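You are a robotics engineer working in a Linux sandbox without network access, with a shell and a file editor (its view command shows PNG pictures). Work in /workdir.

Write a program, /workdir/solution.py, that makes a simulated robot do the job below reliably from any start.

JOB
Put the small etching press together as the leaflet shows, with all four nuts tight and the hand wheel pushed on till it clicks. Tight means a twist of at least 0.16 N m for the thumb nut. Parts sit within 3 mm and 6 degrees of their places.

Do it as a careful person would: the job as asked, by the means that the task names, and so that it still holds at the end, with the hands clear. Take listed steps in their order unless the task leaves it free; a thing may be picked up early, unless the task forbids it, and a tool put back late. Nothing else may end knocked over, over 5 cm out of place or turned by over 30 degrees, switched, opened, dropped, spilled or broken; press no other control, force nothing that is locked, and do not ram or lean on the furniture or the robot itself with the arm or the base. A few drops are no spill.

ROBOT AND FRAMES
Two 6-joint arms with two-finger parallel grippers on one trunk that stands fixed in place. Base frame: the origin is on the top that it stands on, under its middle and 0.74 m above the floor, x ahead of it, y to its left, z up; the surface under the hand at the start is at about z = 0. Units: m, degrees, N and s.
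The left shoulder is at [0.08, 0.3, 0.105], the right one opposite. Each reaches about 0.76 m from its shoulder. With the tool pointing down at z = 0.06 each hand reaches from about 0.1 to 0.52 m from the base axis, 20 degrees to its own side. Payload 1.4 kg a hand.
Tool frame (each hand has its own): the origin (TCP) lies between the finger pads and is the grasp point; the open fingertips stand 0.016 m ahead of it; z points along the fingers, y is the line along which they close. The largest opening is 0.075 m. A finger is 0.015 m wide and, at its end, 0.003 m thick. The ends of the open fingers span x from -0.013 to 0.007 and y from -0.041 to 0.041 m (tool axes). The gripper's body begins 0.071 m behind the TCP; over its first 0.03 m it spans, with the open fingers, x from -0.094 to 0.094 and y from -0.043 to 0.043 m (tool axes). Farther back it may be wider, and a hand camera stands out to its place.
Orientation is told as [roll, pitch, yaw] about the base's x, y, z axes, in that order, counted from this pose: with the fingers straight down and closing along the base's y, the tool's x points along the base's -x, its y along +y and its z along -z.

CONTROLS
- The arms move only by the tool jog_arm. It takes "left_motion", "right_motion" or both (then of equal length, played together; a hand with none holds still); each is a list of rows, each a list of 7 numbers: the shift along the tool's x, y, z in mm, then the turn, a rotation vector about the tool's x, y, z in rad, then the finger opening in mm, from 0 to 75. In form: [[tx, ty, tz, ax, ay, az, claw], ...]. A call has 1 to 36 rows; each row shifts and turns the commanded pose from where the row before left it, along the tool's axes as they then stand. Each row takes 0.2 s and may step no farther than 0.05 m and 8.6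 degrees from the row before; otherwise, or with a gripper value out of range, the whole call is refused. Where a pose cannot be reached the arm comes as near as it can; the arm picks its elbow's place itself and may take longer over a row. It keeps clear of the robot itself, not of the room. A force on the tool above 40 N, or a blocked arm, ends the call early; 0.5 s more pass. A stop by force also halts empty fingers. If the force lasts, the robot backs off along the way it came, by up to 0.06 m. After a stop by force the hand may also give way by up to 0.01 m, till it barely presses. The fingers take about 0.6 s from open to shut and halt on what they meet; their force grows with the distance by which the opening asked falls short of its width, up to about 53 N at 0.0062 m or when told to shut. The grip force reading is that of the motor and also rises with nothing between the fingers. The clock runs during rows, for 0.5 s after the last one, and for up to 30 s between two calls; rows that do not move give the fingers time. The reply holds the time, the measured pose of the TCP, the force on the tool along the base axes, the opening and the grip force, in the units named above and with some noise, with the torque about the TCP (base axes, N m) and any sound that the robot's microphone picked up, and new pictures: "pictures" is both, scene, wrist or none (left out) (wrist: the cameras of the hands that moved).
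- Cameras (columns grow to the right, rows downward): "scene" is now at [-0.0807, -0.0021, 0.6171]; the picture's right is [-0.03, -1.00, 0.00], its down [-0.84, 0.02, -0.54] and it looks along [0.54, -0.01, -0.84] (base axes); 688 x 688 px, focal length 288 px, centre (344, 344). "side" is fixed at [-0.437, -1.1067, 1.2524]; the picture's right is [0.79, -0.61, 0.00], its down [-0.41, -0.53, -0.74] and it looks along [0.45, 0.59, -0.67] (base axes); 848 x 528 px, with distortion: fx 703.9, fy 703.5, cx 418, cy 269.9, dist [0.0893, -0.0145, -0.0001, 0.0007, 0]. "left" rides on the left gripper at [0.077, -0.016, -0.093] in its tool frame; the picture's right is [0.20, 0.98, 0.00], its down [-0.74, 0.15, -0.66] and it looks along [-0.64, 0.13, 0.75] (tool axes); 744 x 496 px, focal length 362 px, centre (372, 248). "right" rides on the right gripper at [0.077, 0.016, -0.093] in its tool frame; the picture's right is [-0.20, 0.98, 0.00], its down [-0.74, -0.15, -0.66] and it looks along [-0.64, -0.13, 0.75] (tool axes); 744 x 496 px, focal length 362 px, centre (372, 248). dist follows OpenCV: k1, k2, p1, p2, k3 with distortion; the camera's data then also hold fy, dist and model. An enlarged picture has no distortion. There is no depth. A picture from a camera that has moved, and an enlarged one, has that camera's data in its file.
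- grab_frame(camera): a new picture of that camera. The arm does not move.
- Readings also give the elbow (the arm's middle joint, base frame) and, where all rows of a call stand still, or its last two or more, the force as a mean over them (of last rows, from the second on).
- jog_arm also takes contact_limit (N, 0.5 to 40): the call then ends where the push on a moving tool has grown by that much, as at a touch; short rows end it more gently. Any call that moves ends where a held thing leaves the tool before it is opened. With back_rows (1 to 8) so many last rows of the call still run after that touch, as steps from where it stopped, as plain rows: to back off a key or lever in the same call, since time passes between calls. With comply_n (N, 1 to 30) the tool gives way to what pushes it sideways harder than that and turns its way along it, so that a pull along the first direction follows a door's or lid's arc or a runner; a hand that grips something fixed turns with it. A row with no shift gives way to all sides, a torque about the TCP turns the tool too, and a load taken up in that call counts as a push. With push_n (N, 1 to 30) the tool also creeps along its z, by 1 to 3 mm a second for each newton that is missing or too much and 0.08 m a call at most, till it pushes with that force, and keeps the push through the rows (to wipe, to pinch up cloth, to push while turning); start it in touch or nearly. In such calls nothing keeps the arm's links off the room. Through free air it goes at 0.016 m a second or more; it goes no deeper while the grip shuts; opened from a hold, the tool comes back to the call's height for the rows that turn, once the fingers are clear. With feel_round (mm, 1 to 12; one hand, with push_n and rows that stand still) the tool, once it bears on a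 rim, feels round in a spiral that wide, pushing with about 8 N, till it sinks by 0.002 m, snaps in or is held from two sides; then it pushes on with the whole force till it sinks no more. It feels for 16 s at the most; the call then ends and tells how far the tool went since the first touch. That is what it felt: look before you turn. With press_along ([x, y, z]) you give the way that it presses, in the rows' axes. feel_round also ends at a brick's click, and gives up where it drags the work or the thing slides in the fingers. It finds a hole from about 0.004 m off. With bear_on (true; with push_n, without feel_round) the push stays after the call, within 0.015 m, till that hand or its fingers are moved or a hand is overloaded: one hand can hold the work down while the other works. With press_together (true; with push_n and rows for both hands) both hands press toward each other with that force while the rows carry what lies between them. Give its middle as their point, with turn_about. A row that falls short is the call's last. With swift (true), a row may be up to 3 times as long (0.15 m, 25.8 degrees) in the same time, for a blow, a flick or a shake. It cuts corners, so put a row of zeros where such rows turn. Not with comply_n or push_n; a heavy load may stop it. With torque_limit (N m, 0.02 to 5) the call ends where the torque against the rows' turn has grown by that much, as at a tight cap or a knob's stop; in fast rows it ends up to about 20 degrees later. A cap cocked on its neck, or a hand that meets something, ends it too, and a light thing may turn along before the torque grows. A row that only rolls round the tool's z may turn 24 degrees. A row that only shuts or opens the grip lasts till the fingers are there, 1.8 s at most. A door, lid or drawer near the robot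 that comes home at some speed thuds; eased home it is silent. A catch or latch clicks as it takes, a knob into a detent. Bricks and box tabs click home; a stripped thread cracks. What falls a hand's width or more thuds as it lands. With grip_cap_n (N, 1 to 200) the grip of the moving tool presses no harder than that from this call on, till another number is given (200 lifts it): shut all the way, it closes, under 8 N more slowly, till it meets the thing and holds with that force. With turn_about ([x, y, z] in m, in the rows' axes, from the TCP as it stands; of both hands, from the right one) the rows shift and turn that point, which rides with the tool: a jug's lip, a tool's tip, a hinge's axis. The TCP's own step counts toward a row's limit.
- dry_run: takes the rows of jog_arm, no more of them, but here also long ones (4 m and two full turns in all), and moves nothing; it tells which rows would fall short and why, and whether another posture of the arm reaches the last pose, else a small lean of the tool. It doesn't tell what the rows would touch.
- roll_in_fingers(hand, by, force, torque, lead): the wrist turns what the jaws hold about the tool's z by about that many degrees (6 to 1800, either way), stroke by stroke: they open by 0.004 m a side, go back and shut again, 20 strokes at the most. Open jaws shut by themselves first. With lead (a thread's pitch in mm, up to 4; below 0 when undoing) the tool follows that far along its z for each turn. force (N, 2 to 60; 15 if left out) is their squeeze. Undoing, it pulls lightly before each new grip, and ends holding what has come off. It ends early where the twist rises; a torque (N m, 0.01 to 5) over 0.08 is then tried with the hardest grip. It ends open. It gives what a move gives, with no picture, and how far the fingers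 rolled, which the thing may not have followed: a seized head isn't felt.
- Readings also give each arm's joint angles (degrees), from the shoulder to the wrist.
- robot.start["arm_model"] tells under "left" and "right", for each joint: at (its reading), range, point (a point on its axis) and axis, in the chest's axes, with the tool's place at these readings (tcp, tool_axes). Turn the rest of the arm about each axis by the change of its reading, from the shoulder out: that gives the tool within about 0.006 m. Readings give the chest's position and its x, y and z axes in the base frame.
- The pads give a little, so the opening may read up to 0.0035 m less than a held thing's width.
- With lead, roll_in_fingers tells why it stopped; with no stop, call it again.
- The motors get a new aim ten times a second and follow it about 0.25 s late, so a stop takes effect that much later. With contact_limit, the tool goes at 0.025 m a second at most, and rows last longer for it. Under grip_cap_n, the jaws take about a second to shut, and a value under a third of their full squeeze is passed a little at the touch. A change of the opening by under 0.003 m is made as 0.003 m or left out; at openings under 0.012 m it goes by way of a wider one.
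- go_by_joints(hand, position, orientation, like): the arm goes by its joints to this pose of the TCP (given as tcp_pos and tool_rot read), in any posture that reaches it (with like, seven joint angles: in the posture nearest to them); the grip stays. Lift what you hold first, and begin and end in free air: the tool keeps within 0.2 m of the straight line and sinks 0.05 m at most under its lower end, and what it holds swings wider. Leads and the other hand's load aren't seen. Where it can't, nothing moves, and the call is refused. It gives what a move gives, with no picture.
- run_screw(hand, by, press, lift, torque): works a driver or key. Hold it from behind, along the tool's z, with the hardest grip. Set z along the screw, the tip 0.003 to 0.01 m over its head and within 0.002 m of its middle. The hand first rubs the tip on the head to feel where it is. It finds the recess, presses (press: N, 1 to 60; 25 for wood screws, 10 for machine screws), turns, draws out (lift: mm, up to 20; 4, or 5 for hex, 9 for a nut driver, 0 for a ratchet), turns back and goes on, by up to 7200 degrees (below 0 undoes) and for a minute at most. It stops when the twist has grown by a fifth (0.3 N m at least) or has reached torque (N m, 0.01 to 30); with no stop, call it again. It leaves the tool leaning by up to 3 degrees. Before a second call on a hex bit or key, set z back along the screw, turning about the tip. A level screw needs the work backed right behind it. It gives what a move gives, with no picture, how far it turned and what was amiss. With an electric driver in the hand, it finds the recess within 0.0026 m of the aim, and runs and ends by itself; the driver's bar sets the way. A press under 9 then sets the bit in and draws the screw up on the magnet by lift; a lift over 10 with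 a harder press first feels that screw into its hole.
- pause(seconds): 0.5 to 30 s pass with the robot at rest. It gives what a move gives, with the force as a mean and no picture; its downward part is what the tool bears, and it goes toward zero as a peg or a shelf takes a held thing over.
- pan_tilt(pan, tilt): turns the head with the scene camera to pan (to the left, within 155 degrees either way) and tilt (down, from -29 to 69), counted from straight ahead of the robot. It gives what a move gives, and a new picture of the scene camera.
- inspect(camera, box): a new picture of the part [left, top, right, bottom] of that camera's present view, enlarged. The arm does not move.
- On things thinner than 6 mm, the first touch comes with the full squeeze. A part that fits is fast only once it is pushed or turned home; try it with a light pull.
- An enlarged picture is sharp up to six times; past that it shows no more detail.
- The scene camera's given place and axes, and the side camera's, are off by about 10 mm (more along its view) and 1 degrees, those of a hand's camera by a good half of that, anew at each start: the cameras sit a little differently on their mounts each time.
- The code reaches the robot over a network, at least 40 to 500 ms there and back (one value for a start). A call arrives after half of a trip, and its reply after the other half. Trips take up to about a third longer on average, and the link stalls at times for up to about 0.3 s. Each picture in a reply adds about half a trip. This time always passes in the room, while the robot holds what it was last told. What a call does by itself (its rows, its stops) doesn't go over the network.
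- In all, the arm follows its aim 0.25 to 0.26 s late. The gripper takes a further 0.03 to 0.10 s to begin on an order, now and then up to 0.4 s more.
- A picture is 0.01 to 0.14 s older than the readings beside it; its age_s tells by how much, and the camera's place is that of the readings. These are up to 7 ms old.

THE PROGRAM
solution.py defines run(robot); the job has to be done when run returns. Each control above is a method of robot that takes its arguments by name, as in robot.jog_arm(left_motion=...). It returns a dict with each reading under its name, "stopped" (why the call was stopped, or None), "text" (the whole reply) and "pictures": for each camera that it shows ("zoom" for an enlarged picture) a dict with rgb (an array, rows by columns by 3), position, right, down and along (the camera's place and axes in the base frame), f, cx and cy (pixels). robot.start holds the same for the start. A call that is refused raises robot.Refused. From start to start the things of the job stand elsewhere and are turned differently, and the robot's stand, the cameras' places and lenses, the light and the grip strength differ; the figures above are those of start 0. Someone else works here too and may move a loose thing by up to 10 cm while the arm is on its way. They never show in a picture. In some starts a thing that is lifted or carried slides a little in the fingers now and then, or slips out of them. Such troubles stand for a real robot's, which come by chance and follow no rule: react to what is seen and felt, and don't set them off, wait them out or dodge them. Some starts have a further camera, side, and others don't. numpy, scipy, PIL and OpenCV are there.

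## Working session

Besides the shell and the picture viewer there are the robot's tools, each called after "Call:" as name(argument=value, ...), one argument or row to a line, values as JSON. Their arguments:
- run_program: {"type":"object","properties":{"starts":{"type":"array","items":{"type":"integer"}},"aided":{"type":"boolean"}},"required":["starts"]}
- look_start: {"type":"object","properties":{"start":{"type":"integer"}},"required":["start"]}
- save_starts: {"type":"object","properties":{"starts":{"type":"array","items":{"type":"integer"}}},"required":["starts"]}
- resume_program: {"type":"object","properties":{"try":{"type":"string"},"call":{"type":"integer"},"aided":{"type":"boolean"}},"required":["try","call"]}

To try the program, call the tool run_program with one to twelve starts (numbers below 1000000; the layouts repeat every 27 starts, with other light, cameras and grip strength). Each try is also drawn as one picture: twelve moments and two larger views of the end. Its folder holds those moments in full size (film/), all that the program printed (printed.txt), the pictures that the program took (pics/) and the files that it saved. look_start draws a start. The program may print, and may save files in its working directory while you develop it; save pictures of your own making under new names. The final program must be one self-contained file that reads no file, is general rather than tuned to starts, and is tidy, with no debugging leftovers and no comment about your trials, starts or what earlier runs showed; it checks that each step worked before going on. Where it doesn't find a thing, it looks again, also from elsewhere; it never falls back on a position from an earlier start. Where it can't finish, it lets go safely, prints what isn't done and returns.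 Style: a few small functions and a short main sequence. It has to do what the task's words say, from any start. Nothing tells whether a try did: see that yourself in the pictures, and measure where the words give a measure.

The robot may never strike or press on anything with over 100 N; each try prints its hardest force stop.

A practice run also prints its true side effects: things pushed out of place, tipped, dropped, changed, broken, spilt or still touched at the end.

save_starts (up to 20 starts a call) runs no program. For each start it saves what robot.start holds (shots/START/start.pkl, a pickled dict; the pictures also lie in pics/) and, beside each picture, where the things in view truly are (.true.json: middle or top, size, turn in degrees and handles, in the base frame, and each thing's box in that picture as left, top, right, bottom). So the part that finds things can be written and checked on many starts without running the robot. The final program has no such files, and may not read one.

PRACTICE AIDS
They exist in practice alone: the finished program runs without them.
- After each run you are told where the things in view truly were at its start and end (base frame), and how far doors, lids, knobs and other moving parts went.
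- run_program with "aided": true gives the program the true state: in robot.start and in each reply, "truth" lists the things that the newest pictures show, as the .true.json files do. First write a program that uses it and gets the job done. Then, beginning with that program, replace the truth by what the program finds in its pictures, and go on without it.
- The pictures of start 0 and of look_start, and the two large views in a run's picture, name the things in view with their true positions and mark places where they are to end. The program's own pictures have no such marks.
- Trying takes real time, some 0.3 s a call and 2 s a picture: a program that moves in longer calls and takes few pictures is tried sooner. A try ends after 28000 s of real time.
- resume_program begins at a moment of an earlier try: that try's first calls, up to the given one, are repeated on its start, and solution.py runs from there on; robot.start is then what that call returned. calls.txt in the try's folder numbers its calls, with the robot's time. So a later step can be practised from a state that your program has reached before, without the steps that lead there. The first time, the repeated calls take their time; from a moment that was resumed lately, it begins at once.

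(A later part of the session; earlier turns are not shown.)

Call:
run_program(
  starts=[81,82,84,85,87,88],
  aided=true,
)

```text
start 81: the program ran to its end; ended at 1977 s after 921 calls; force stops 0; side effects: none; picture: runs/032_start81/film.png
truly, at the start (base frame, m): press frame middle [0.338, 0.038, 0.05], turned -142.0 degrees; lower roller middle [0.325, 0.25, 0.019], turned -93.0 degrees; bed plate middle [0.449, 0.314, 0.016], turned -93.0 degrees; felt pad middle [0.295, -0.19, 0.015], turned -90.0 degrees; top roller middle [0.32, 0.325, 0.019], turned -93.0 degrees; bearing bar middle [0.375, -0.17, 0.016], turned -90.0 degrees; bearing bar middle [0.44, -0.17, 0.016], turned -90.0 degrees; thumb nut middle [0.475, -0.396, 0.007], turned -137.0 degrees; thumb nut middle [0.355, -0.453, 0.007], turned 162.0 degrees; thumb nut middle [0.466, -0.269, 0.012], turned -141.0 degrees; thumb nut middle [0.4, -0.367, 0.009], turned 139.0 degrees; hand wheel middle [0.259, -0.312, 0.02], turned -92.0 degrees; roller tray middle [0.374, 0.318, 0.007], turned -93.0 degrees; fittings tray middle [0.365, -0.23, 0.008], turned -90.0 degrees; yellow t-shirt middle [0.603, -0.371, 0.032], its own corners (two of the hem, then the upper outer ends) [[0.524, -0.375, 0.001], [0.596, -0.367, 0.001], [0.652, -0.469, 0.001], [0.548, -0.294, 0.001]], the middle of its top edge [0.687, -0.393, 0.005], 21% lying open; fern print tea towel middle [0.614, 0.472, 0.029], its own corners [[0.506, 0.504, 0.001], [0.582, 0.408, 0.001], [0.649, 0.411, 0.001], [0.599, 0.562, 0.001]], 22% lying open
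truly, at the end (base frame, m): press frame middle [0.197, -0.037, 0.05], turned 180.0 degrees; lower roller middle [0.197, -0.037, 0.025], turned 180.0 degrees; bed plate middle [0.196, -0.037, 0.042], turned 180.0 degrees; felt pad middle [0.197, -0.037, 0.047], turned -180.0 degrees; top roller middle [0.197, -0.028, 0.062], turned -180.0 degrees; bearing bar middle [0.198, 0.004, 0.078], turned 180.0 degrees; bearing bar middle [0.197, -0.078, 0.078], turned 179.0 degrees; thumb nut middle [0.223, -0.078, 0.095], turned -82.0 degrees; thumb nut middle [0.171, 0.004, 0.095], turned -110.0 degrees; thumb nut middle [0.223, 0.004, 0.095], turned -106.0 degrees; thumb nut middle [0.171, -0.078, 0.095], turned -99.0 degrees; hand wheel middle [0.197, 0.03, 0.062], turned 174.0 degrees; roller tray middle [0.374, 0.318, 0.007], turned -93.0 degrees
injected slip; looking again
injected slip; looking again
The press is put together.
END lower rol 0.0,0.0,25.0; bed plate -1.0,0.0,42.0 y0.0; felt pad 0.0,0.0,47.0 y0.0; top rolle 0.0,9.0,62.0; bearing b 1.0,41.0,78.0 y0.0; bearing b 0.0,-41.0,78.0 y-1.0; thumb nut 26.0,-41.0,95.0; thumb nut -26.0,41.0,95.0; thumb nut 26.0,41.0,95.0; thumb nut -26.0,-41.0,95.0; hand whee 0.0,67.0,62.0

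start 82: the program ran to its end; ended at 2323 s after 1135 calls; force stops 0; side effects: none; picture: runs/032_start82/film.png
truly, at the start (base frame, m): press frame middle [0.375, 0.021, 0.05], turned -160.0 degrees; lower roller middle [0.327, 0.2, 0.019], turned -87.0 degrees; bed plate middle [0.444, 0.276, 0.016], turned -87.0 degrees; felt pad middle [0.295, -0.24, 0.015], turned -90.0 degrees; top roller middle [0.314, 0.275, 0.019], turned -87.0 degrees; bearing bar middle [0.375, -0.22, 0.016], turned -90.0 degrees; bearing bar middle [0.44, -0.22, 0.016], turned -90.0 degrees; thumb nut middle [0.319, -0.504, 0.007], turned 127.0 degrees; thumb nut middle [0.367, -0.446, 0.007], turned -96.0 degrees; thumb nut middle [0.394, -0.352, 0.012], turned 70.0 degrees; thumb nut middle [0.411, -0.307, 0.012], turned -94.0 degrees; hand wheel middle [0.303, -0.384, 0.02], turned -105.0 degrees; roller tray middle [0.369, 0.272, 0.007], turned -87.0 degrees; fittings tray middle [0.365, -0.28, 0.008], turned -90.0 degrees; yellow t-shirt middle [0.603, -0.421, 0.032], its own corners (two of the hem, then the upper outer ends) [[0.524, -0.425, 0.001], [0.596, -0.417, 0.001], [0.652, -0.519, 0.001], [0.548, -0.344, 0.001]], the middle of its top edge [0.687, -0.443, 0.005], 21% lying open; fern print tea towel middle [0.614, 0.422, 0.029], its own corners [[0.506, 0.454, 0.001], [0.582, 0.358, 0.001], [0.649, 0.361, 0.001], [0.599, 0.512, 0.001]], 22% lying open
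truly, at the end (base frame, m): press frame middle [0.171, -0.025, 0.05], turned 179.0 degrees; lower roller middle [0.171, -0.026, 0.025], turned 179.0 degrees; bed plate middle [0.171, -0.026, 0.042], turned -1.0 degrees; felt pad middle [0.17, -0.022, 0.047], turned -178.0 degrees; top roller middle [0.171, -0.015, 0.062], turned 180.0 degrees; bearing bar middle [0.17, -0.066, 0.078], turned 179.0 degrees; bearing bar middle [0.171, 0.016, 0.078], turned 179.0 degrees; thumb nut middle [0.198, 0.015, 0.095], turned -70.0 degrees; thumb nut middle [0.146, 0.016, 0.095], turned -98.0 degrees; thumb nut middle [0.144, -0.066, 0.095], turned -33.0 degrees; thumb nut middle [0.196, -0.067, 0.095], turned -57.0 degrees; hand wheel middle [0.176, 0.098, 0.027], turned 1.0 degrees; fittings tray middle [0.365, -0.28, 0.008], turned -90.0 degrees; roller tray middle [0.369, 0.272, 0.007], turned -87.0 degrees
injected slip; looking again
injected slip; looking again
no hand wheel is to be seen; looking again
no hand wheel is to be seen; looking again
no hand wheel is to be seen; looking again
no hand wheel is to be seen; looking again
no hand wheel is to be seen; looking again
Stopped: no hand wheel is to be seen. Not done: hand wheel.
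END lower rol 0.0,-1.0,25.0; bed plate 0.0,-1.0,42.0 y0.0; felt pad -1.1,3.0,47.0 y3.0; top rolle -0.2,10.0,62.0; bearing b -0.3,-41.0,78.0 y0.0; bearing b -0.7,41.0,78.0 y0.0; thumb nut 26.3,40.5,95.0; thumb nut -25.7,40.6,95.0; thumb nut -26.3,-41.5,95.0; thumb nut 25.7,-41.6,95.0

start 84: the program ran to its end; ended at 2674 s after 1268 calls; force stops 2, the hardest at 40 N; side effects: none; picture: runs/032_start84/film.png
truly, at the start (base frame, m): press frame middle [0.38, 0.016, 0.05], turned -17.0 degrees; lower roller middle [0.324, 0.181, 0.019], turned -91.0 degrees; bed plate middle [0.445, 0.249, 0.016], turned -91.0 degrees; felt pad middle [0.295, -0.24, 0.015], turned -90.0 degrees; top roller middle [0.316, 0.256, 0.019], turned -91.0 degrees; bearing bar middle [0.375, -0.22, 0.016], turned -90.0 degrees; bearing bar middle [0.44, -0.22, 0.016], turned -90.0 degrees; thumb nut middle [0.239, -0.479, 0.007], turned 70.0 degrees; thumb nut middle [0.359, -0.416, 0.009], turned -20.0 degrees; thumb nut middle [0.226, -0.4, 0.007], turned -119.0 degrees; thumb nut middle [0.362, -0.301, 0.012], turned -78.0 degrees; hand wheel middle [0.3, -0.36, 0.02], turned -90.0 degrees; roller tray middle [0.37, 0.25, 0.007], turned -91.0 degrees; fittings tray middle [0.365, -0.28, 0.008], turned -90.0 degrees; yellow t-shirt middle [0.603, -0.421, 0.032], its own corners (two of the hem, then the upper outer ends) [[0.524, -0.425, 0.001], [0.596, -0.417, 0.001], [0.652, -0.519, 0.001], [0.548, -0.344, 0.001]], the middle of its top edge [0.687, -0.443, 0.005], 21% lying open; fern print tea towel middle [0.614, 0.422, 0.029], its own corners [[0.506, 0.454, 0.001], [0.582, 0.358, 0.001], [0.649, 0.361, 0.001], [0.599, 0.512, 0.001]], 22% lying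 open
truly, at the end (base frame, m): press frame middle [0.196, -0.022, 0.05], turned -179.0 degrees; lower roller middle [0.195, -0.022, 0.025], turned -179.0 degrees; bed plate middle [0.196, -0.023, 0.042], turned -178.0 degrees; felt pad middle [0.193, -0.021, 0.047], turned 2.0 degrees; top roller middle [0.196, -0.013, 0.062], turned -178.0 degrees; bearing bar middle [0.197, -0.063, 0.078], turned -179.0 degrees; bearing bar middle [0.195, 0.02, 0.078], turned -179.0 degrees; thumb nut middle [0.221, 0.02, 0.095], turned 99.0 degrees; thumb nut middle [0.171, -0.063, 0.095], turned 1.0 degrees; thumb nut middle [0.169, 0.018, 0.095], turned 97.0 degrees; thumb nut middle [0.223, -0.062, 0.095], turned -47.0 degrees; hand wheel middle [0.194, 0.044, 0.062], turned 69.0 degrees; fittings tray middle [0.366, -0.28, 0.008], turned -90.0 degrees; roller tray middle [0.37, 0.251, 0.007], turned -91.0 degrees
the left arm was stopped (stopped in row 5 (left hand): the held thing left the tool; the commanded pose is now the measured one); looking again
the right arm was stopped (stopped in row 16 (right hand): the held thing left the tool; the commanded pose is now the measured one); looking again
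injected slip; looking again
the right arm was stopped (stopped in row 10 (right hand): the force on the tool passed its limit at 40 N (the readings are from after the stop); the commanded pose is now the measured one); looking again
the right arm was stopped (stopped in row 9 (right hand): the force on the tool passed its limit at 40 N (the readings are from after the stop); the commanded pose is now the measured one); looking again
injected slip; looking again
The press is put together.
END lower rol -1.0,0.0,25.0; bed plate -0.0,-1.0,42.0 y1.0; felt pad -3.0,1.1,47.0 y1.0; top rolle 0.2,9.0,62.0; bearing b 0.3,-41.0,78.0 y0.0; bearing b -0.3,42.0,78.0 y0.0; thumb nut 25.7,41.6,95.0; thumb nut -25.7,-40.6,95.0; thumb nut -26.3,40.5,95.0; thumb nut 26.3,-40.5,95.0; hand whee -0.8,66.0,62.0

start 85: the program ran to its end; ended at 2053 s after 983 calls; force stops 0; side effects: none; picture: runs/032_start85/film.png
truly, at the start (base frame, m): press frame middle [0.353, -0.067, 0.05], turned 136.0 degrees; lower roller middle [0.323, 0.137, 0.019], turned -89.0 degrees; bed plate middle [0.442, 0.209, 0.016], turned -89.0 degrees; felt pad middle [0.295, -0.29, 0.015], turned -90.0 degrees; top roller middle [0.312, 0.212, 0.019], turned -89.0 degrees; bearing bar middle [0.375, -0.27, 0.016], turned -90.0 degrees; bearing bar middle [0.44, -0.27, 0.016], turned -90.0 degrees; thumb nut middle [0.315, -0.446, 0.013], turned 15.0 degrees; thumb nut middle [0.328, -0.494, 0.007], turned 146.0 degrees; thumb nut middle [0.372, -0.551, 0.007], turned 41.0 degrees; thumb nut middle [0.355, -0.4, 0.012], turned -112.0 degrees; hand wheel middle [0.208, -0.394, 0.015], turned 135.0 degrees; roller tray middle [0.367, 0.208, 0.007], turned -89.0 degrees; fern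 print tea towel middle [0.614, 0.372, 0.029], its own corners [[0.506, 0.404, 0.001], [0.582, 0.308, 0.001], [0.649, 0.311, 0.001], [0.599, 0.462, 0.001]], 22% lying open; fittings tray middle [0.365, -0.33, 0.008], turned -90.0 degrees; press leaflet middle [0.618, -0.082, 0.133], turned -89.0 degrees
truly, at the end (base frame, m): press frame middle [0.192, -0.018, 0.05], turned 179.0 degrees; lower roller middle [0.191, -0.017, 0.025], turned 179.0 degrees; bed plate middle [0.191, -0.019, 0.042], turned -1.0 degrees; felt pad middle [0.191, -0.017, 0.047], turned 0.0 degrees; top roller middle [0.192, -0.009, 0.062], turned -180.0 degrees; bearing bar middle [0.192, 0.023, 0.078], turned 179.0 degrees; bearing bar middle [0.191, -0.058, 0.078], turned 180.0 degrees; thumb nut middle [0.165, -0.058, 0.095], turned 38.0 degrees; thumb nut middle [0.217, -0.059, 0.095], turned -124.0 degrees; thumb nut middle [0.166, 0.024, 0.095], turned 154.0 degrees; thumb nut middle [0.218, 0.023, 0.095], turned 9.0 degrees; hand wheel middle [0.192, 0.049, 0.062], turned -179.0 degrees; fittings tray middle [0.365, -0.33, 0.008], turned -90.0 degrees
injected slip; looking again
injected slip; looking again
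The press is put together.
END lower rol -1.0,1.0,25.0; bed plate -1.0,-1.0,42.0 y0.0; felt pad -1.0,1.0,47.0 y1.0; top rolle -0.2,9.0,62.0; bearing b -0.7,41.0,78.0 y0.0; bearing b -0.3,-40.0,78.0 y1.0; thumb nut -26.3,-40.5,95.0; thumb nut 25.7,-40.6,95.0; thumb nut -26.7,41.5,95.0; thumb nut 25.3,41.4,95.0; hand whee -1.2,67.0,62.0

start 87: the program ran to its end; ended at 1300 s after 684 calls; force stops 0; side effects: none; picture: runs/032_start87/film.png
truly, at the start (base frame, m): press frame middle [0.348, -0.015, 0.05], turned -84.0 degrees; lower roller middle [0.32, 0.19, 0.019], turned -90.0 degrees; bed plate middle [0.44, 0.26, 0.016], turned -90.0 degrees; felt pad middle [0.295, -0.24, 0.015], turned -90.0 degrees; top roller middle [0.31, 0.265, 0.019], turned -90.0 degrees; bearing bar middle [0.375, -0.22, 0.016], turned -90.0 degrees; bearing bar middle [0.44, -0.22, 0.016], turned -90.0 degrees; thumb nut middle [0.415, -0.433, 0.007], turned 61.0 degrees; thumb nut middle [0.215, -0.398, 0.007], turned -41.0 degrees; thumb nut middle [0.358, -0.468, 0.007], turned 157.0 degrees; thumb nut middle [0.265, -0.434, 0.007], turned 114.0 degrees; hand wheel middle [0.3, -0.36, 0.02], turned -90.0 degrees; roller tray middle [0.365, 0.26, 0.007], turned -90.0 degrees; fittings tray middle [0.365, -0.28, 0.008], turned -90.0 degrees; yellow t-shirt middle [0.603, -0.421, 0.032], its own corners (two of the hem, then the upper outer ends) [[0.524, -0.425, 0.001], [0.596, -0.417, 0.001], [0.652, -0.519, 0.001], [0.548, -0.344, 0.001]], the middle of its top edge [0.687, -0.443, 0.005], 21% lying open; fern print tea towel middle [0.614, 0.422, 0.029], its own corners [[0.506, 0.454, 0.001], [0.582, 0.358, 0.001], [0.649, 0.361, 0.001],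 [0.599, 0.512, 0.001]], 22% lying open
truly, at the end (base frame, m): press frame middle [0.203, -0.028, 0.05], turned 180.0 degrees; lower roller middle [0.202, -0.027, 0.025], turned 180.0 degrees; bed plate middle [0.204, -0.028, 0.042], turned 0.0 degrees; felt pad middle [0.202, -0.029, 0.047], turned 179.0 degrees; top roller middle [0.202, -0.018, 0.062], turned 180.0 degrees; bearing bar middle [0.144, -0.022, 0.058], turned -180.0 degrees; bearing bar middle [0.203, 0.014, 0.078], turned 179.0 degrees; thumb nut middle [0.415, -0.433, 0.007], turned 61.0 degrees; thumb nut middle [0.215, -0.398, 0.007], turned -41.0 degrees; thumb nut middle [0.358, -0.468, 0.007], turned 157.0 degrees; thumb nut middle [0.265, -0.434, 0.007], turned 114.0 degrees; hand wheel middle [0.3, -0.36, 0.02], turned -90.0 degrees; fittings tray middle [0.365, -0.28, 0.008], turned -90.0 degrees; roller tray middle [0.365, 0.259, 0.007], turned -90.0 degrees
injected slip; looking again
injected slip; looking again
no bearing bar is to be seen; looking again
no bearing bar is to be seen; looking again
no bearing bar is to be seen; looking again
no bearing bar is to be seen; looking again
no bearing bar is to be seen; looking again
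no bearing bar is to be seen; looking again
Stopped: no bearing bar is to be seen. Not done: bearing bar, thumb nut, thumb nut, thumb nut, thumb nut, hand wheel.
END lower rol -1.0,1.0,25.0; bed plate 1.0,0.0,42.0 y0.0; felt pad -1.0,-1.0,47.0 y-1.0; top rolle -1.0,10.0,62.0; bearing b -59.0,6.0,58.0 y0.0; bearing b 0.0,42.0,78.0 y-1.0

start 88: the program ran to its end; ended at 2382 s after 1069 calls; force stops 0; side effects: ep nut1 on the floor; picture: runs/032_start88/film.png
truly, at the start (base frame, m): press frame middle [0.384, -0.003, 0.05], turned 171.0 degrees; lower roller middle [0.318, 0.149, 0.019], turned -92.0 degrees; bed plate middle [0.441, 0.214, 0.016], turned -92.0 degrees; felt pad middle [0.295, -0.24, 0.015], turned -90.0 degrees; top roller middle [0.312, 0.224, 0.019], turned -92.0 degrees; bearing bar middle [0.375, -0.22, 0.016], turned -90.0 degrees; bearing bar middle [0.44, -0.22, 0.016], turned -90.0 degrees; thumb nut middle [0.454, -0.476, 0.007], turned 85.0 degrees; thumb nut middle [0.347, -0.416, 0.009], turned -22.0 degrees; thumb nut middle [0.352, -0.324, 0.012], turned 140.0 degrees; thumb nut middle [0.404, -0.327, 0.012], turned -85.0 degrees; hand wheel middle [0.228, -0.387, 0.015], turned 18.0 degrees; fittings tray middle [0.365, -0.28, 0.008], turned -90.0 degrees; roller tray middle [0.366, 0.217, 0.007], turned -92.0 degrees; yellow t-shirt middle [0.603, -0.421, 0.032], its own corners (two of the hem, then the upper outer ends) [[0.524, -0.425, 0.001], [0.596, -0.417, 0.001], [0.652, -0.519, 0.001], [0.548, -0.344, 0.001]], the middle of its top edge [0.687, -0.443, 0.005], 21% lying open; fern print tea towel middle [0.614, 0.422, 0.029], its own corners [[0.506, 0.454, 0.001], [0.582, 0.358, 0.001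], [0.649, 0.361, 0.001], [0.599, 0.512, 0.001]], 22% lying open
truly, at the end (base frame, m): press frame middle [0.183, -0.02, 0.05], turned 179.0 degrees; lower roller middle [0.182, -0.021, 0.025], turned 179.0 degrees; bed plate middle [0.183, -0.019, 0.042], turned -1.0 degrees; felt pad middle [0.181, -0.019, 0.047], turned 178.0 degrees; top roller middle [0.183, -0.009, 0.062], turned -1.0 degrees; bearing bar middle [0.182, -0.061, 0.078], turned 178.0 degrees; bearing bar middle [0.183, 0.021, 0.078], turned 179.0 degrees; thumb nut middle [0.208, -0.062, 0.095], turned 140.0 degrees; thumb nut middle [-0.091, -0.484, -0.733], turned -13.0 degrees; thumb nut middle [0.21, 0.02, 0.095], turned -104.0 degrees; thumb nut middle [0.158, 0.022, 0.095], turned 9.0 degrees; hand wheel middle [0.228, -0.387, 0.015], turned 18.0 degrees; fittings tray middle [0.365, -0.28, 0.008], turned -90.0 degrees
injected slip; looking again
injected slip; looking again
injected slip; looking again
no thumb nut is to be seen; looking again
the thumb nut is not where it was; looking again
the thumb nut is not where it was; looking again
the thumb nut is not where it was; looking again
the thumb nut is not where it was; looking again
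Stopped: the thumb nut is not where it was. Not done: thumb nut, hand wheel.
END lower rol -1.0,-1.0,25.0; bed plate -0.0,1.0,42.0 y0.0; felt pad -2.0,1.0,47.0 y-1.0; top rolle -0.2,11.0,62.0; bearing b -0.3,-41.0,78.0 y-1.0; bearing b -0.7,41.0,78.0 y0.0; thumb nut 25.7,-41.6,95.0; thumb nut 26.3,40.5,95.0; thumb nut -25.7,41.6,95.0
```

```bash
cd /workdir; ls dev; ls runs | tail -15; wc -l dev/p_*.py
```

```text
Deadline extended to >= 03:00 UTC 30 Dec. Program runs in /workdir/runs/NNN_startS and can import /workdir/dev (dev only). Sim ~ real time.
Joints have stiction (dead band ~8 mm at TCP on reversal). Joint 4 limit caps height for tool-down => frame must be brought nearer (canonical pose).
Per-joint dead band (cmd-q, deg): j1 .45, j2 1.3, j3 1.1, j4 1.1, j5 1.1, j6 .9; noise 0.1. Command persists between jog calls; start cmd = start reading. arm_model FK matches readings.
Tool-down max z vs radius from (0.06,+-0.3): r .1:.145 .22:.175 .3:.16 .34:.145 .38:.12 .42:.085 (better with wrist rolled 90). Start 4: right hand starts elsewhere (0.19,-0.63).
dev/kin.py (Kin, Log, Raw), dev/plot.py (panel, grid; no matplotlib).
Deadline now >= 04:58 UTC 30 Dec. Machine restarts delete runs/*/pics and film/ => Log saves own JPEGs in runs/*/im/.
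Wrist cam: fingers enter from picture bottom, tips near (283,225)/(510,187) right cam at 75 mm; camera is a ~25mm cube on a stalk. Pole base near (0.04,0).
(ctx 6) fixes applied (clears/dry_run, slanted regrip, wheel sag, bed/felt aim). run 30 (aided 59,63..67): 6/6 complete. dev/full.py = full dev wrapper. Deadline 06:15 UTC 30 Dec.
(ctx 6) dev/final.py OUT = clean file; odd.py/slid.py/ov.py tools. drag limited to x>.15 (pole). Part.aim added.
run 31 = own drop tests (nuts flip 1/3, wheel 1/2; not handled). run 32 = injected drops (dev/inj.py)
__pycache__
a1.py
bfit.py
build.py
c1.py
d1.py
d2.py
drop1.py
f1.pkl
f1.py
f2.pkl
f2.py
f3.py
f4.py
final.py
fm.py
full.py
inj.py
k1.py
k2.py
k3.py
kin.py
lay.py
lay2.py
lg.py
mot.py
nuty.py
odd.py
old26
old28
ov.py
ov2.py
ov3.py
ov4.py
ov5.py
p_1geo.py
p_2vis.py
p_3arm.py
p_4find.py
p_5job.py
p_6part.py
p_7nut.py
p_8wheel.py
p_9main.py
pfit.py
plot.py
press.py
rig.py
s1.py
s2.py
show.py
slid.py
sol_full26.py
sv.py
sv1.py
sv2.py
sv3.py
sv4.py
sv5.py
sv6.py
sv7.py
t1.py
tt.py
v1.py
vis.py
w1.py
w2.py
w3.py
w4.py
zm.py
030_start63
030_start64
030_start65
030_start66
030_start67
031_start90
031_start91
031_start93
031_start94
032_start81
032_start82
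032_start84
032_start85
032_start87
032_start88
  211 dev/p_1geo.py
  123 dev/p_2vis.py
  278 dev/p_3arm.py
  128 dev/p_4find.py
  185 dev/p_5job.py
  188 dev/p_6part.py
   58 dev/p_7nut.py
   52 dev/p_8wheel.py
  110 dev/p_9main.py
 1333 total
```

```bash
cd /workdir/dev; cat p_1geo.py p_2vis.py
```

```text
"""Assemble the small etching press.

Every part has a solid model that is matched to the edges in the pictures. The hand cameras measure
the held part against the frame, and the arms are steered joint by joint through their friction.
"""
import contextlib
import copy
import functools
import itertools
from typing import NamedTuple

import cv2
import numpy as np
from numpy.linalg import inv, norm
from scipy.optimize import least_squares
from scipy.spatial import ConvexHull
from scipy.spatial.transform import Rotation

MM = 1e-3
DEG = np.pi / 180


class Trouble(Exception):
    """A step did not work out."""


# ---------------------------------------------------------------- poses (4 x 4, metres)

def rot(vector):
    return Rotation.from_rotvec(vector).as_matrix()


def pose(turn=np.eye(3), place=(0, 0, 0)):
    out = np.eye(4)
    out[:3, :3], out[:3, 3] = turn, place
    return out


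def shift(x=0, y=0, z=0):
    return pose(place=(x, y, z))


def along(at, distance):
    """A shift along a pose's z."""
    return shift(*at[:3, 2] * distance)


def spin(axis, degrees):
    return pose(Rotation.from_euler(axis, degrees, degrees=True).as_matrix())


def twist(step):
    return pose(rot(step[3:]), step[:3])


def untwist(a):
    return np.r_[a[:3, 3], Rotation.from_matrix(a[:3, :3]).as_rotvec()]


def apply(a, points):
    return np.asarray(points) @ a[:3, :3].T + a[:3, 3]


def between(a, b, share):
    return a @ twist(share * untwist(inv(a) @ b))


def gap(a, b):
    """The shift and the turn that lead from a to b, along the outer axes."""
    return np.r_[b[:3, 3] - a[:3, 3], Rotation.from_matrix(b[:3, :3] @ a[:3, :3].T).as_rotvec()]


def yaw_of(a):
    return np.arctan2(a[1, 0], a[0, 0]) / DEG


def wrap(degrees):
    return (degrees + 180) % 360 - 180


def flat(x, y, z, yaw=0):
    return shift(x, y, z) @ spin('z', yaw)


def upright(a, z=0):
    return flat(*a[:2, 3], z, yaw_of(a))


def pinch(x, y, z, heading, lean=0):
    """A tool pose with the fingertips at this point; lean tips the fingers away from the camera."""
    return flat(x, y, z, heading) @ spin('y', 180 - lean) @ shift(z=-15.5 * MM)


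# ---------------------------------------------------------------- solid models (given in mm)

def box(xs, ys, zs):
    return [(x, y, z) for x in xs for y in ys for z in zs]


def drum(rings, at=(0, 0, 0), axis=2, sides=32):
    t = np.arange(sides) * 2 * np.pi / sides
    points = [np.c_[r * np.cos(t), r * np.sin(t), np.full(sides, h)] for r, h in rings]
    return np.roll(np.vstack(points), axis - 2, 1) + at


def hull_edges(corners, step):
    """Points along the edges of a convex piece: place, direction and both faces' normals."""
    hull, rows = ConvexHull(corners), []
    for i, (face, others) in enumerate(zip(hull.simplices, hull.neighbors)):
        for j, other in enumerate(others):
            n1, n2 = hull.equations[[i, other], :3]
            if other > i and n1 @ n2 < 0.9999:
                a, b = corners[np.delete(face, j)]
                count = max(1, round(norm(b - a) / step))
                rows += [np.r_[a + (b - a) * (k + .5) / count, (b - a) / norm(b - a), n1, n2] for k in range(count)]
    return np.array(rows)


def ring_edges(radius, x, y, z):
    t = np.arange(20) * np.pi / 10
    out, up = np.c_[np.cos(t), np.sin(t), 0 * t], np.tile([0., 0, 1], (len(t), 1))
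    return np.c_[(out * radius + (x, y, z)) * MM, np.cross(up, out), up, up]


class Shape:
    """Convex pieces with their edges; plain pieces only hide things, rings are circles on top faces."""

    def __init__(self, pieces, plain=(), rings=(), step=2.0):
        corners = [np.array(piece, float) * MM for piece in (*pieces, *plain)]
        self.corners = np.vstack(corners)
        self.planes = [np.unique(ConvexHull(c).equations.round(7), axis=0) for c in corners]
        edges = [self.exposed(hull_edges(c, step * MM), k) for k, c in enumerate(corners[:len(pieces)])]
        self.edges = np.vstack(edges + [ring_edges(*ring) for ring in rings])

    def exposed(self, edges, own):
        for a, b in ((6, 9), (9, 6)):
            for k, planes in enumerate(self.planes):
                beside = edges[:, :3] + .2 * MM * (edges[:, a:a + 3] - .5 * edges[:, b:b + 3])
                edges = edges[((beside @ planes[:, :3].T + planes[:, 3]).max(1) > 0) | (k == own)]
        return edges

    def plus(self, other, at):
        """This shape with another on it that hides some of its edges."""
        both = copy.copy(self)
        both.planes = self.planes + [planes @ inv(at) for planes in other.planes]
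        return both

    def hides(self, eye, points):
        rays = points - eye
        end, hidden = 1 - .4 * MM / norm(rays, axis=1), np.zeros(len(points), bool)
        for planes in self.planes:
            slope = rays @ planes[:, :3].T + 1e-13
            t = -(planes[:, :3] @ eye + planes[:, 3] + .03 * MM) / slope
            hidden |= np.where(slope < 0, t, 0).max(1, initial=0) < np.minimum(np.where(slope > 0, t, 9).min(1), end)
        return hidden

    def seen_from(self, eye):
        """The visible edge points, and how much each counts: outlines more than creases."""
        e = self.edges
        rays = (eye - e[:, :3]) / norm(eye - e[:, :3], axis=1)[:, None]
        a, b, bend = (e[:, 6:9] * rays).sum(1), (e[:, 9:] * rays).sum(1), (e[:, 6:9] * e[:, 9:]).sum(1)
        facing = np.minimum(a, b) > .15
        weight = np.where((a * b < 0) | facing & (bend > .9999), 1, .4 * (facing & (bend < .8)))
        keep = weight > 0
        keep[keep] = ~self.hides(eye, e[keep, :3])
        return e[keep], weight[keep]


def frame_shape():
    pieces = [box((-99.6, 99.6), (-54.4, 54.4), (1.4, 6.7))]
    for a in (1, -1):
        pieces += [box((a * 75.2, a * 84.9), (-33.5, 33.5), (6.7, 38.2)), box((-5.6, 5.6), (a * 35.1, a * 46.9), (6.7, 19.6))]
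        for b in (1, -1):
            post = ((5.6, 6.7), (43.6, 6.7), (35.7, 77.6), (8.2, 77.6), (5.6, 74.9))
            pieces += [[(a * x, b * y, z) for y in (35.1, 46.9) for x, z in post],
                       drum([(3.2, 77.6), (3.2, 98), (1.8, 100)], (a * 26, b * 41, 0), sides=16),
                       box((a * 75.2, a * 84.9), (b * 30.8, b * 33.5), (38.2, 42.9))]
    return Shape(pieces, step=2.5)


def roller_shape(front, collar=()):
    return Shape([drum([(12.5, -33.7), (14, -32.2), (14, 32.2), (12.5, 33.7)], axis=1),
                  drum([(5, -33.7), (5, -49.8), (4, -50.8)], axis=1, sides=16),
                  drum([(5, 33.7), (5, front - 1), (4, front)], axis=1, sides=16), *collar])


@functools.cache
def finger_shape(opening):
    tip, knee = box((-6.5, 5.5), (0, 2.76), (15.5,)), box((-27.4, 7.2), (0, 6.4), (-12.8,))
    root, block = box((-55.8, 7.2), (2.05, 19.3), (-44.1,)), box((-60, 7.3), (1.9, 22), (-44.1, -66))

    def both(*pieces):
        return [[(x, side * (y + opening / 2), z) for x, y, z in piece] for piece in pieces for side in (1, -1)]
    return Shape(both(tip + knee, knee + root), both(block) + [box((-94, -15), (-62, 62), (-62, -100))], step=1.5)


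SHAPES = {
    'frame': frame_shape(),
    'tray': Shape([box((-126, 126), (-125, 125), (0, 14))], step=5),
    'lower roller': roller_shape(51),
    'top roller': roller_shape(71, [drum([(7.5, 50.7), (7.5, 53.5)], axis=1, sides=16)]),
    'bed plate': Shape([box((-100, 100), (-28, 28), (0, 6))]),
    'felt': Shape([box((-55, 55), (-26, 26), (0, 4))]),
    'bearing bar': Shape([box((-37, 37), (-8, 8), (0, 9.8)), box((-4.9, 4.9), (-5.7, 5.7), (-9, 0))],
                         rings=[(3.7, x, 0, 9.8) for x in (26, -26)]),
    'thumb nut': Shape([drum([(11.3, 4.1), (11.3, 14)])], [drum([(7, 0), (7, 4.1)])], [(3.2, 0, 0, 14)]),
    'hand wheel': Shape([drum([(26, 17), (28, 19), (28, 26.2), (26, 28.2)]), drum([(10, 0), (10, 17)])],
                        rings=[(7.8, 0, 0, 29), (22, 0, 0, 28.2)]),
}


# ---------------------------------------------------------------- matching models to pictures

class View:
    """A picture, where its camera is taken to be, and the shapes that stand in the way."""

    def __init__(self, picture, place=None, blockers=()):
        self.rgb, self.f = picture['rgb'], picture['f']
        self.centre = np.array([picture['cx'], picture['cy']]) - .5
        self.size = np.array(self.rgb.shape[1::-1])
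        self.pose = camera_pose(picture) if place is None else place
        self.blockers = list(blockers)
        self.smooth = cv2.GaussianBlur(self.rgb.astype(np.float32), (0, 0), .8)

    def move(self, place):
        self.blockers = [(shape, place @ inv(self.pose) @ at) for shape, at in self.blockers]
        self.pose = place

    def pixels(self, points):
        local = (points - self.pose[:3, 3]) @ self.pose[:3, :3]
        return local[..., :2] / np.maximum(local[..., 2:], MM) * self.f + self.centre

    def outline(self, shape, at):
        """The visible edge points of a shape, their pixels, their normals in the picture, their weights."""
        eye = self.pose[:3, 3]
        edges, weight = shape.seen_from(apply(inv(at), eye))
        points = apply(at, edges[:, :3])
        pixels = self.pixels(points)
        keep = ((pixels > 4) & (pixels < self.size - 5)).all(1)
        for other, place in self.blockers:
            keep[keep] = ~other.hides(apply(inv(place), eye), apply(inv(place), points[keep]))
        along = self.pixels(points + .1 * MM * edges[:, 3:6] @ at[:3, :3].T) - pixels
        normals = along[:, ::-1] * (1, -1) / (norm(along, axis=1)[:, None] + 1e-12)
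        return edges[keep, :3], pixels[keep], normals[keep], weight[keep]

    def nearest(self):
        """For each of twelve directions and each pixel, the nearest edge of that direction."""
        gx, gy = (cv2.Sobel(np.sqrt(self.smooth), -1, k, 1 - k) * 12.5 for k in (1, 0))
        edge = cv2.Canny(gx.astype(np.int16), gy.astype(np.int16), 12, 24, L2gradient=True) > 0
        angle, maps = .5 * np.arctan2(2 * (gx * gy).sum(2), (gx * gx - gy * gy).sum(2)), []
        for way in np.arange(12) * np.pi / 12:
            on = edge & (np.abs(np.sin(angle - np.float32(way))) < .3)
            on[0, 0] = True
            label = cv2.distanceTransformWithLabels(np.uint8(~on), cv2.DIST_L2, 5, labelType=cv2.DIST_LABEL_PIXEL)[1]
            maps.append(np.argwhere(on)[:, ::-1].astype(np.int16)[label - 1])
        return np.array(maps)

    def probe(self, pixels, normals, reach):
        """How far along each normal the best edge lies, and how strong it is."""
        steps = np.arange(-reach - 1, reach + 1.1, .5)
        line = pixels[:, None] + steps[:, None] * normals[:, None]
        profile = sum(cv2.remap(self.smooth, np.float32(line + side * normals[:, None, ::-1] * (1, -1)), None,
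                                cv2.INTER_LINEAR, borderMode=cv2.BORDER_REPLICATE) for side in (-1.5, 0, 1.5)) / 3
        slope = norm((profile[:, 2:] - profile[:, :-2]) / np.sqrt(4 * profile.mean(1, keepdims=True) + 20), axis=2)
        a, b, c, steps = slope[:, :-2], slope[:, 1:-1], slope[:, 2:], steps[2:-2]
        merit = np.sqrt(b) * ((b >= a) & (b > c)) * np.exp(-(steps / reach) ** 2)
        best = np.arange(len(pixels)), merit.argmax(1)
        a, b, c = a[best], b[best], c[best]
        return steps[best[1]] + .25 * (a - c) / np.minimum(a - 2 * b + c, -1e-6), b * (merit[best] > 0)

    def slopes(self, at, points, normals, freedom):
        start = self.pixels(apply(at, points))
        moved = [self.pixels(apply(at @ twist(way * 1e-3), points)) for way in freedom]
        return ((np.array(moved) - start) * normals).sum(2).T * 1e3


def camera_pose(picture):
    axes = np.c_[picture['right'], picture['down'], picture['along']]
    return pose(Rotation.from_matrix(axes).as_matrix(), picture['position'])


def freedom(at, about, shifts, turns):
    """Twists of a thing at a pose that shift it (mm) along and turn it (degrees) about another pose's axes."""
    change, sizes = inv(at) @ about, np.r_[np.ones(3) * shifts * MM, np.ones(3) * turns * DEG]
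    return np.array([untwist(change @ twist(way * 1e-3) @ inv(change)) * 1e3 for way in np.diag(sizes) if way.any()])


def search(view, shape, at, ways, tries):
    """Slide many guesses onto the nearest edges; gives the best as amounts of the ways."""
    points, _, normals, weight = view.outline(shape, at)
    points, normals, weight = (a[::len(points) // 200 + 1] for a in (points, normals, weight))
    slopes, weight = view.slopes(at, points, normals, ways), weight * 12 / weight.sum()
    squares = (slopes[:, :, None] * slopes[:, None]).reshape(len(points), -1)
    direction = np.round(np.arctan2(normals[:, 1], normals[:, 0]) * 12 / np.pi).astype(int) % 12
    guesses = np.random.default_rng(0).normal(size=(tries, len(ways))) * np.linspace(0, 1.8, tries)[:, None]
    for scale in (12, 9, 7, 5, 4, 4, 3, 3, 2, 2, 1.5):
        steps = guesses @ ways
        pixels = view.pixels(apply(at, points @ rot(steps[:, 3:]).transpose(0, 2, 1) + steps[:, None, :3]))
        cell = np.clip(pixels.round(), 0, view.size - 1).astype(int)
        miss = view.nearest[direction, cell[..., 1], cell[..., 0]] - pixels
        close = 1 / (1 + (miss ** 2).sum(2) / scale ** 2)
        order = np.argsort(.02 * (guesses ** 2).sum(1) - close @ weight)
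        trust = close ** 2 * weight * 4 / scale ** 2
        stiffness = (trust @ squares).reshape(len(guesses), len(ways), -1) + .3 * np.eye(len(ways))
        pull = (trust * (miss * normals).sum(2)) @ slopes - .1 * guesses
        guesses = (guesses + np.linalg.solve(stiffness, pull[..., None])[..., 0])[order[:max(20, len(order) * 3 // 4)]]
    return guesses[0]


def match(view, shape, at, ways, tries=400):
    """The pose near a guess at which a shape fits the picture, and the share of its edges that are there."""
    if len(view.outline(shape, at)[0]) < 15:
        return at, 0.
    amounts = search(view, shape, at, ways, tries)
    at = at @ twist(amounts @ ways)
    for reach in (5, 4, 3, 2, 2):
        points, pixels, normals, weight = view.outline(shape, at)
        if len(points) < 15:
            return at, 0.
        offset, strength = view.probe(pixels, normals, reach)
        slopes, more = view.slopes(at, points, normals, ways), np.zeros(len(ways))
        for _ in range(4):
            rest = offset - slopes @ more
            trust = np.clip((strength - .15) / .6, 0, 1) / (1 + (rest / (.35 * reach)) ** 2) ** 2 / (.6 * reach) ** 2
            more = np.linalg.solve(slopes.T @ (slopes * trust[:, None]) + np.eye(len(ways)), slopes.T @ (trust * offset) - amounts)
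        amounts, at = amounts + more, at @ twist(more @ ways)
    return at, np.average((np.abs(rest) < 1.2) & (strength > .25), weights=weight)


def best(fits):
    return max(fits, key=lambda fit: fit[1])
```

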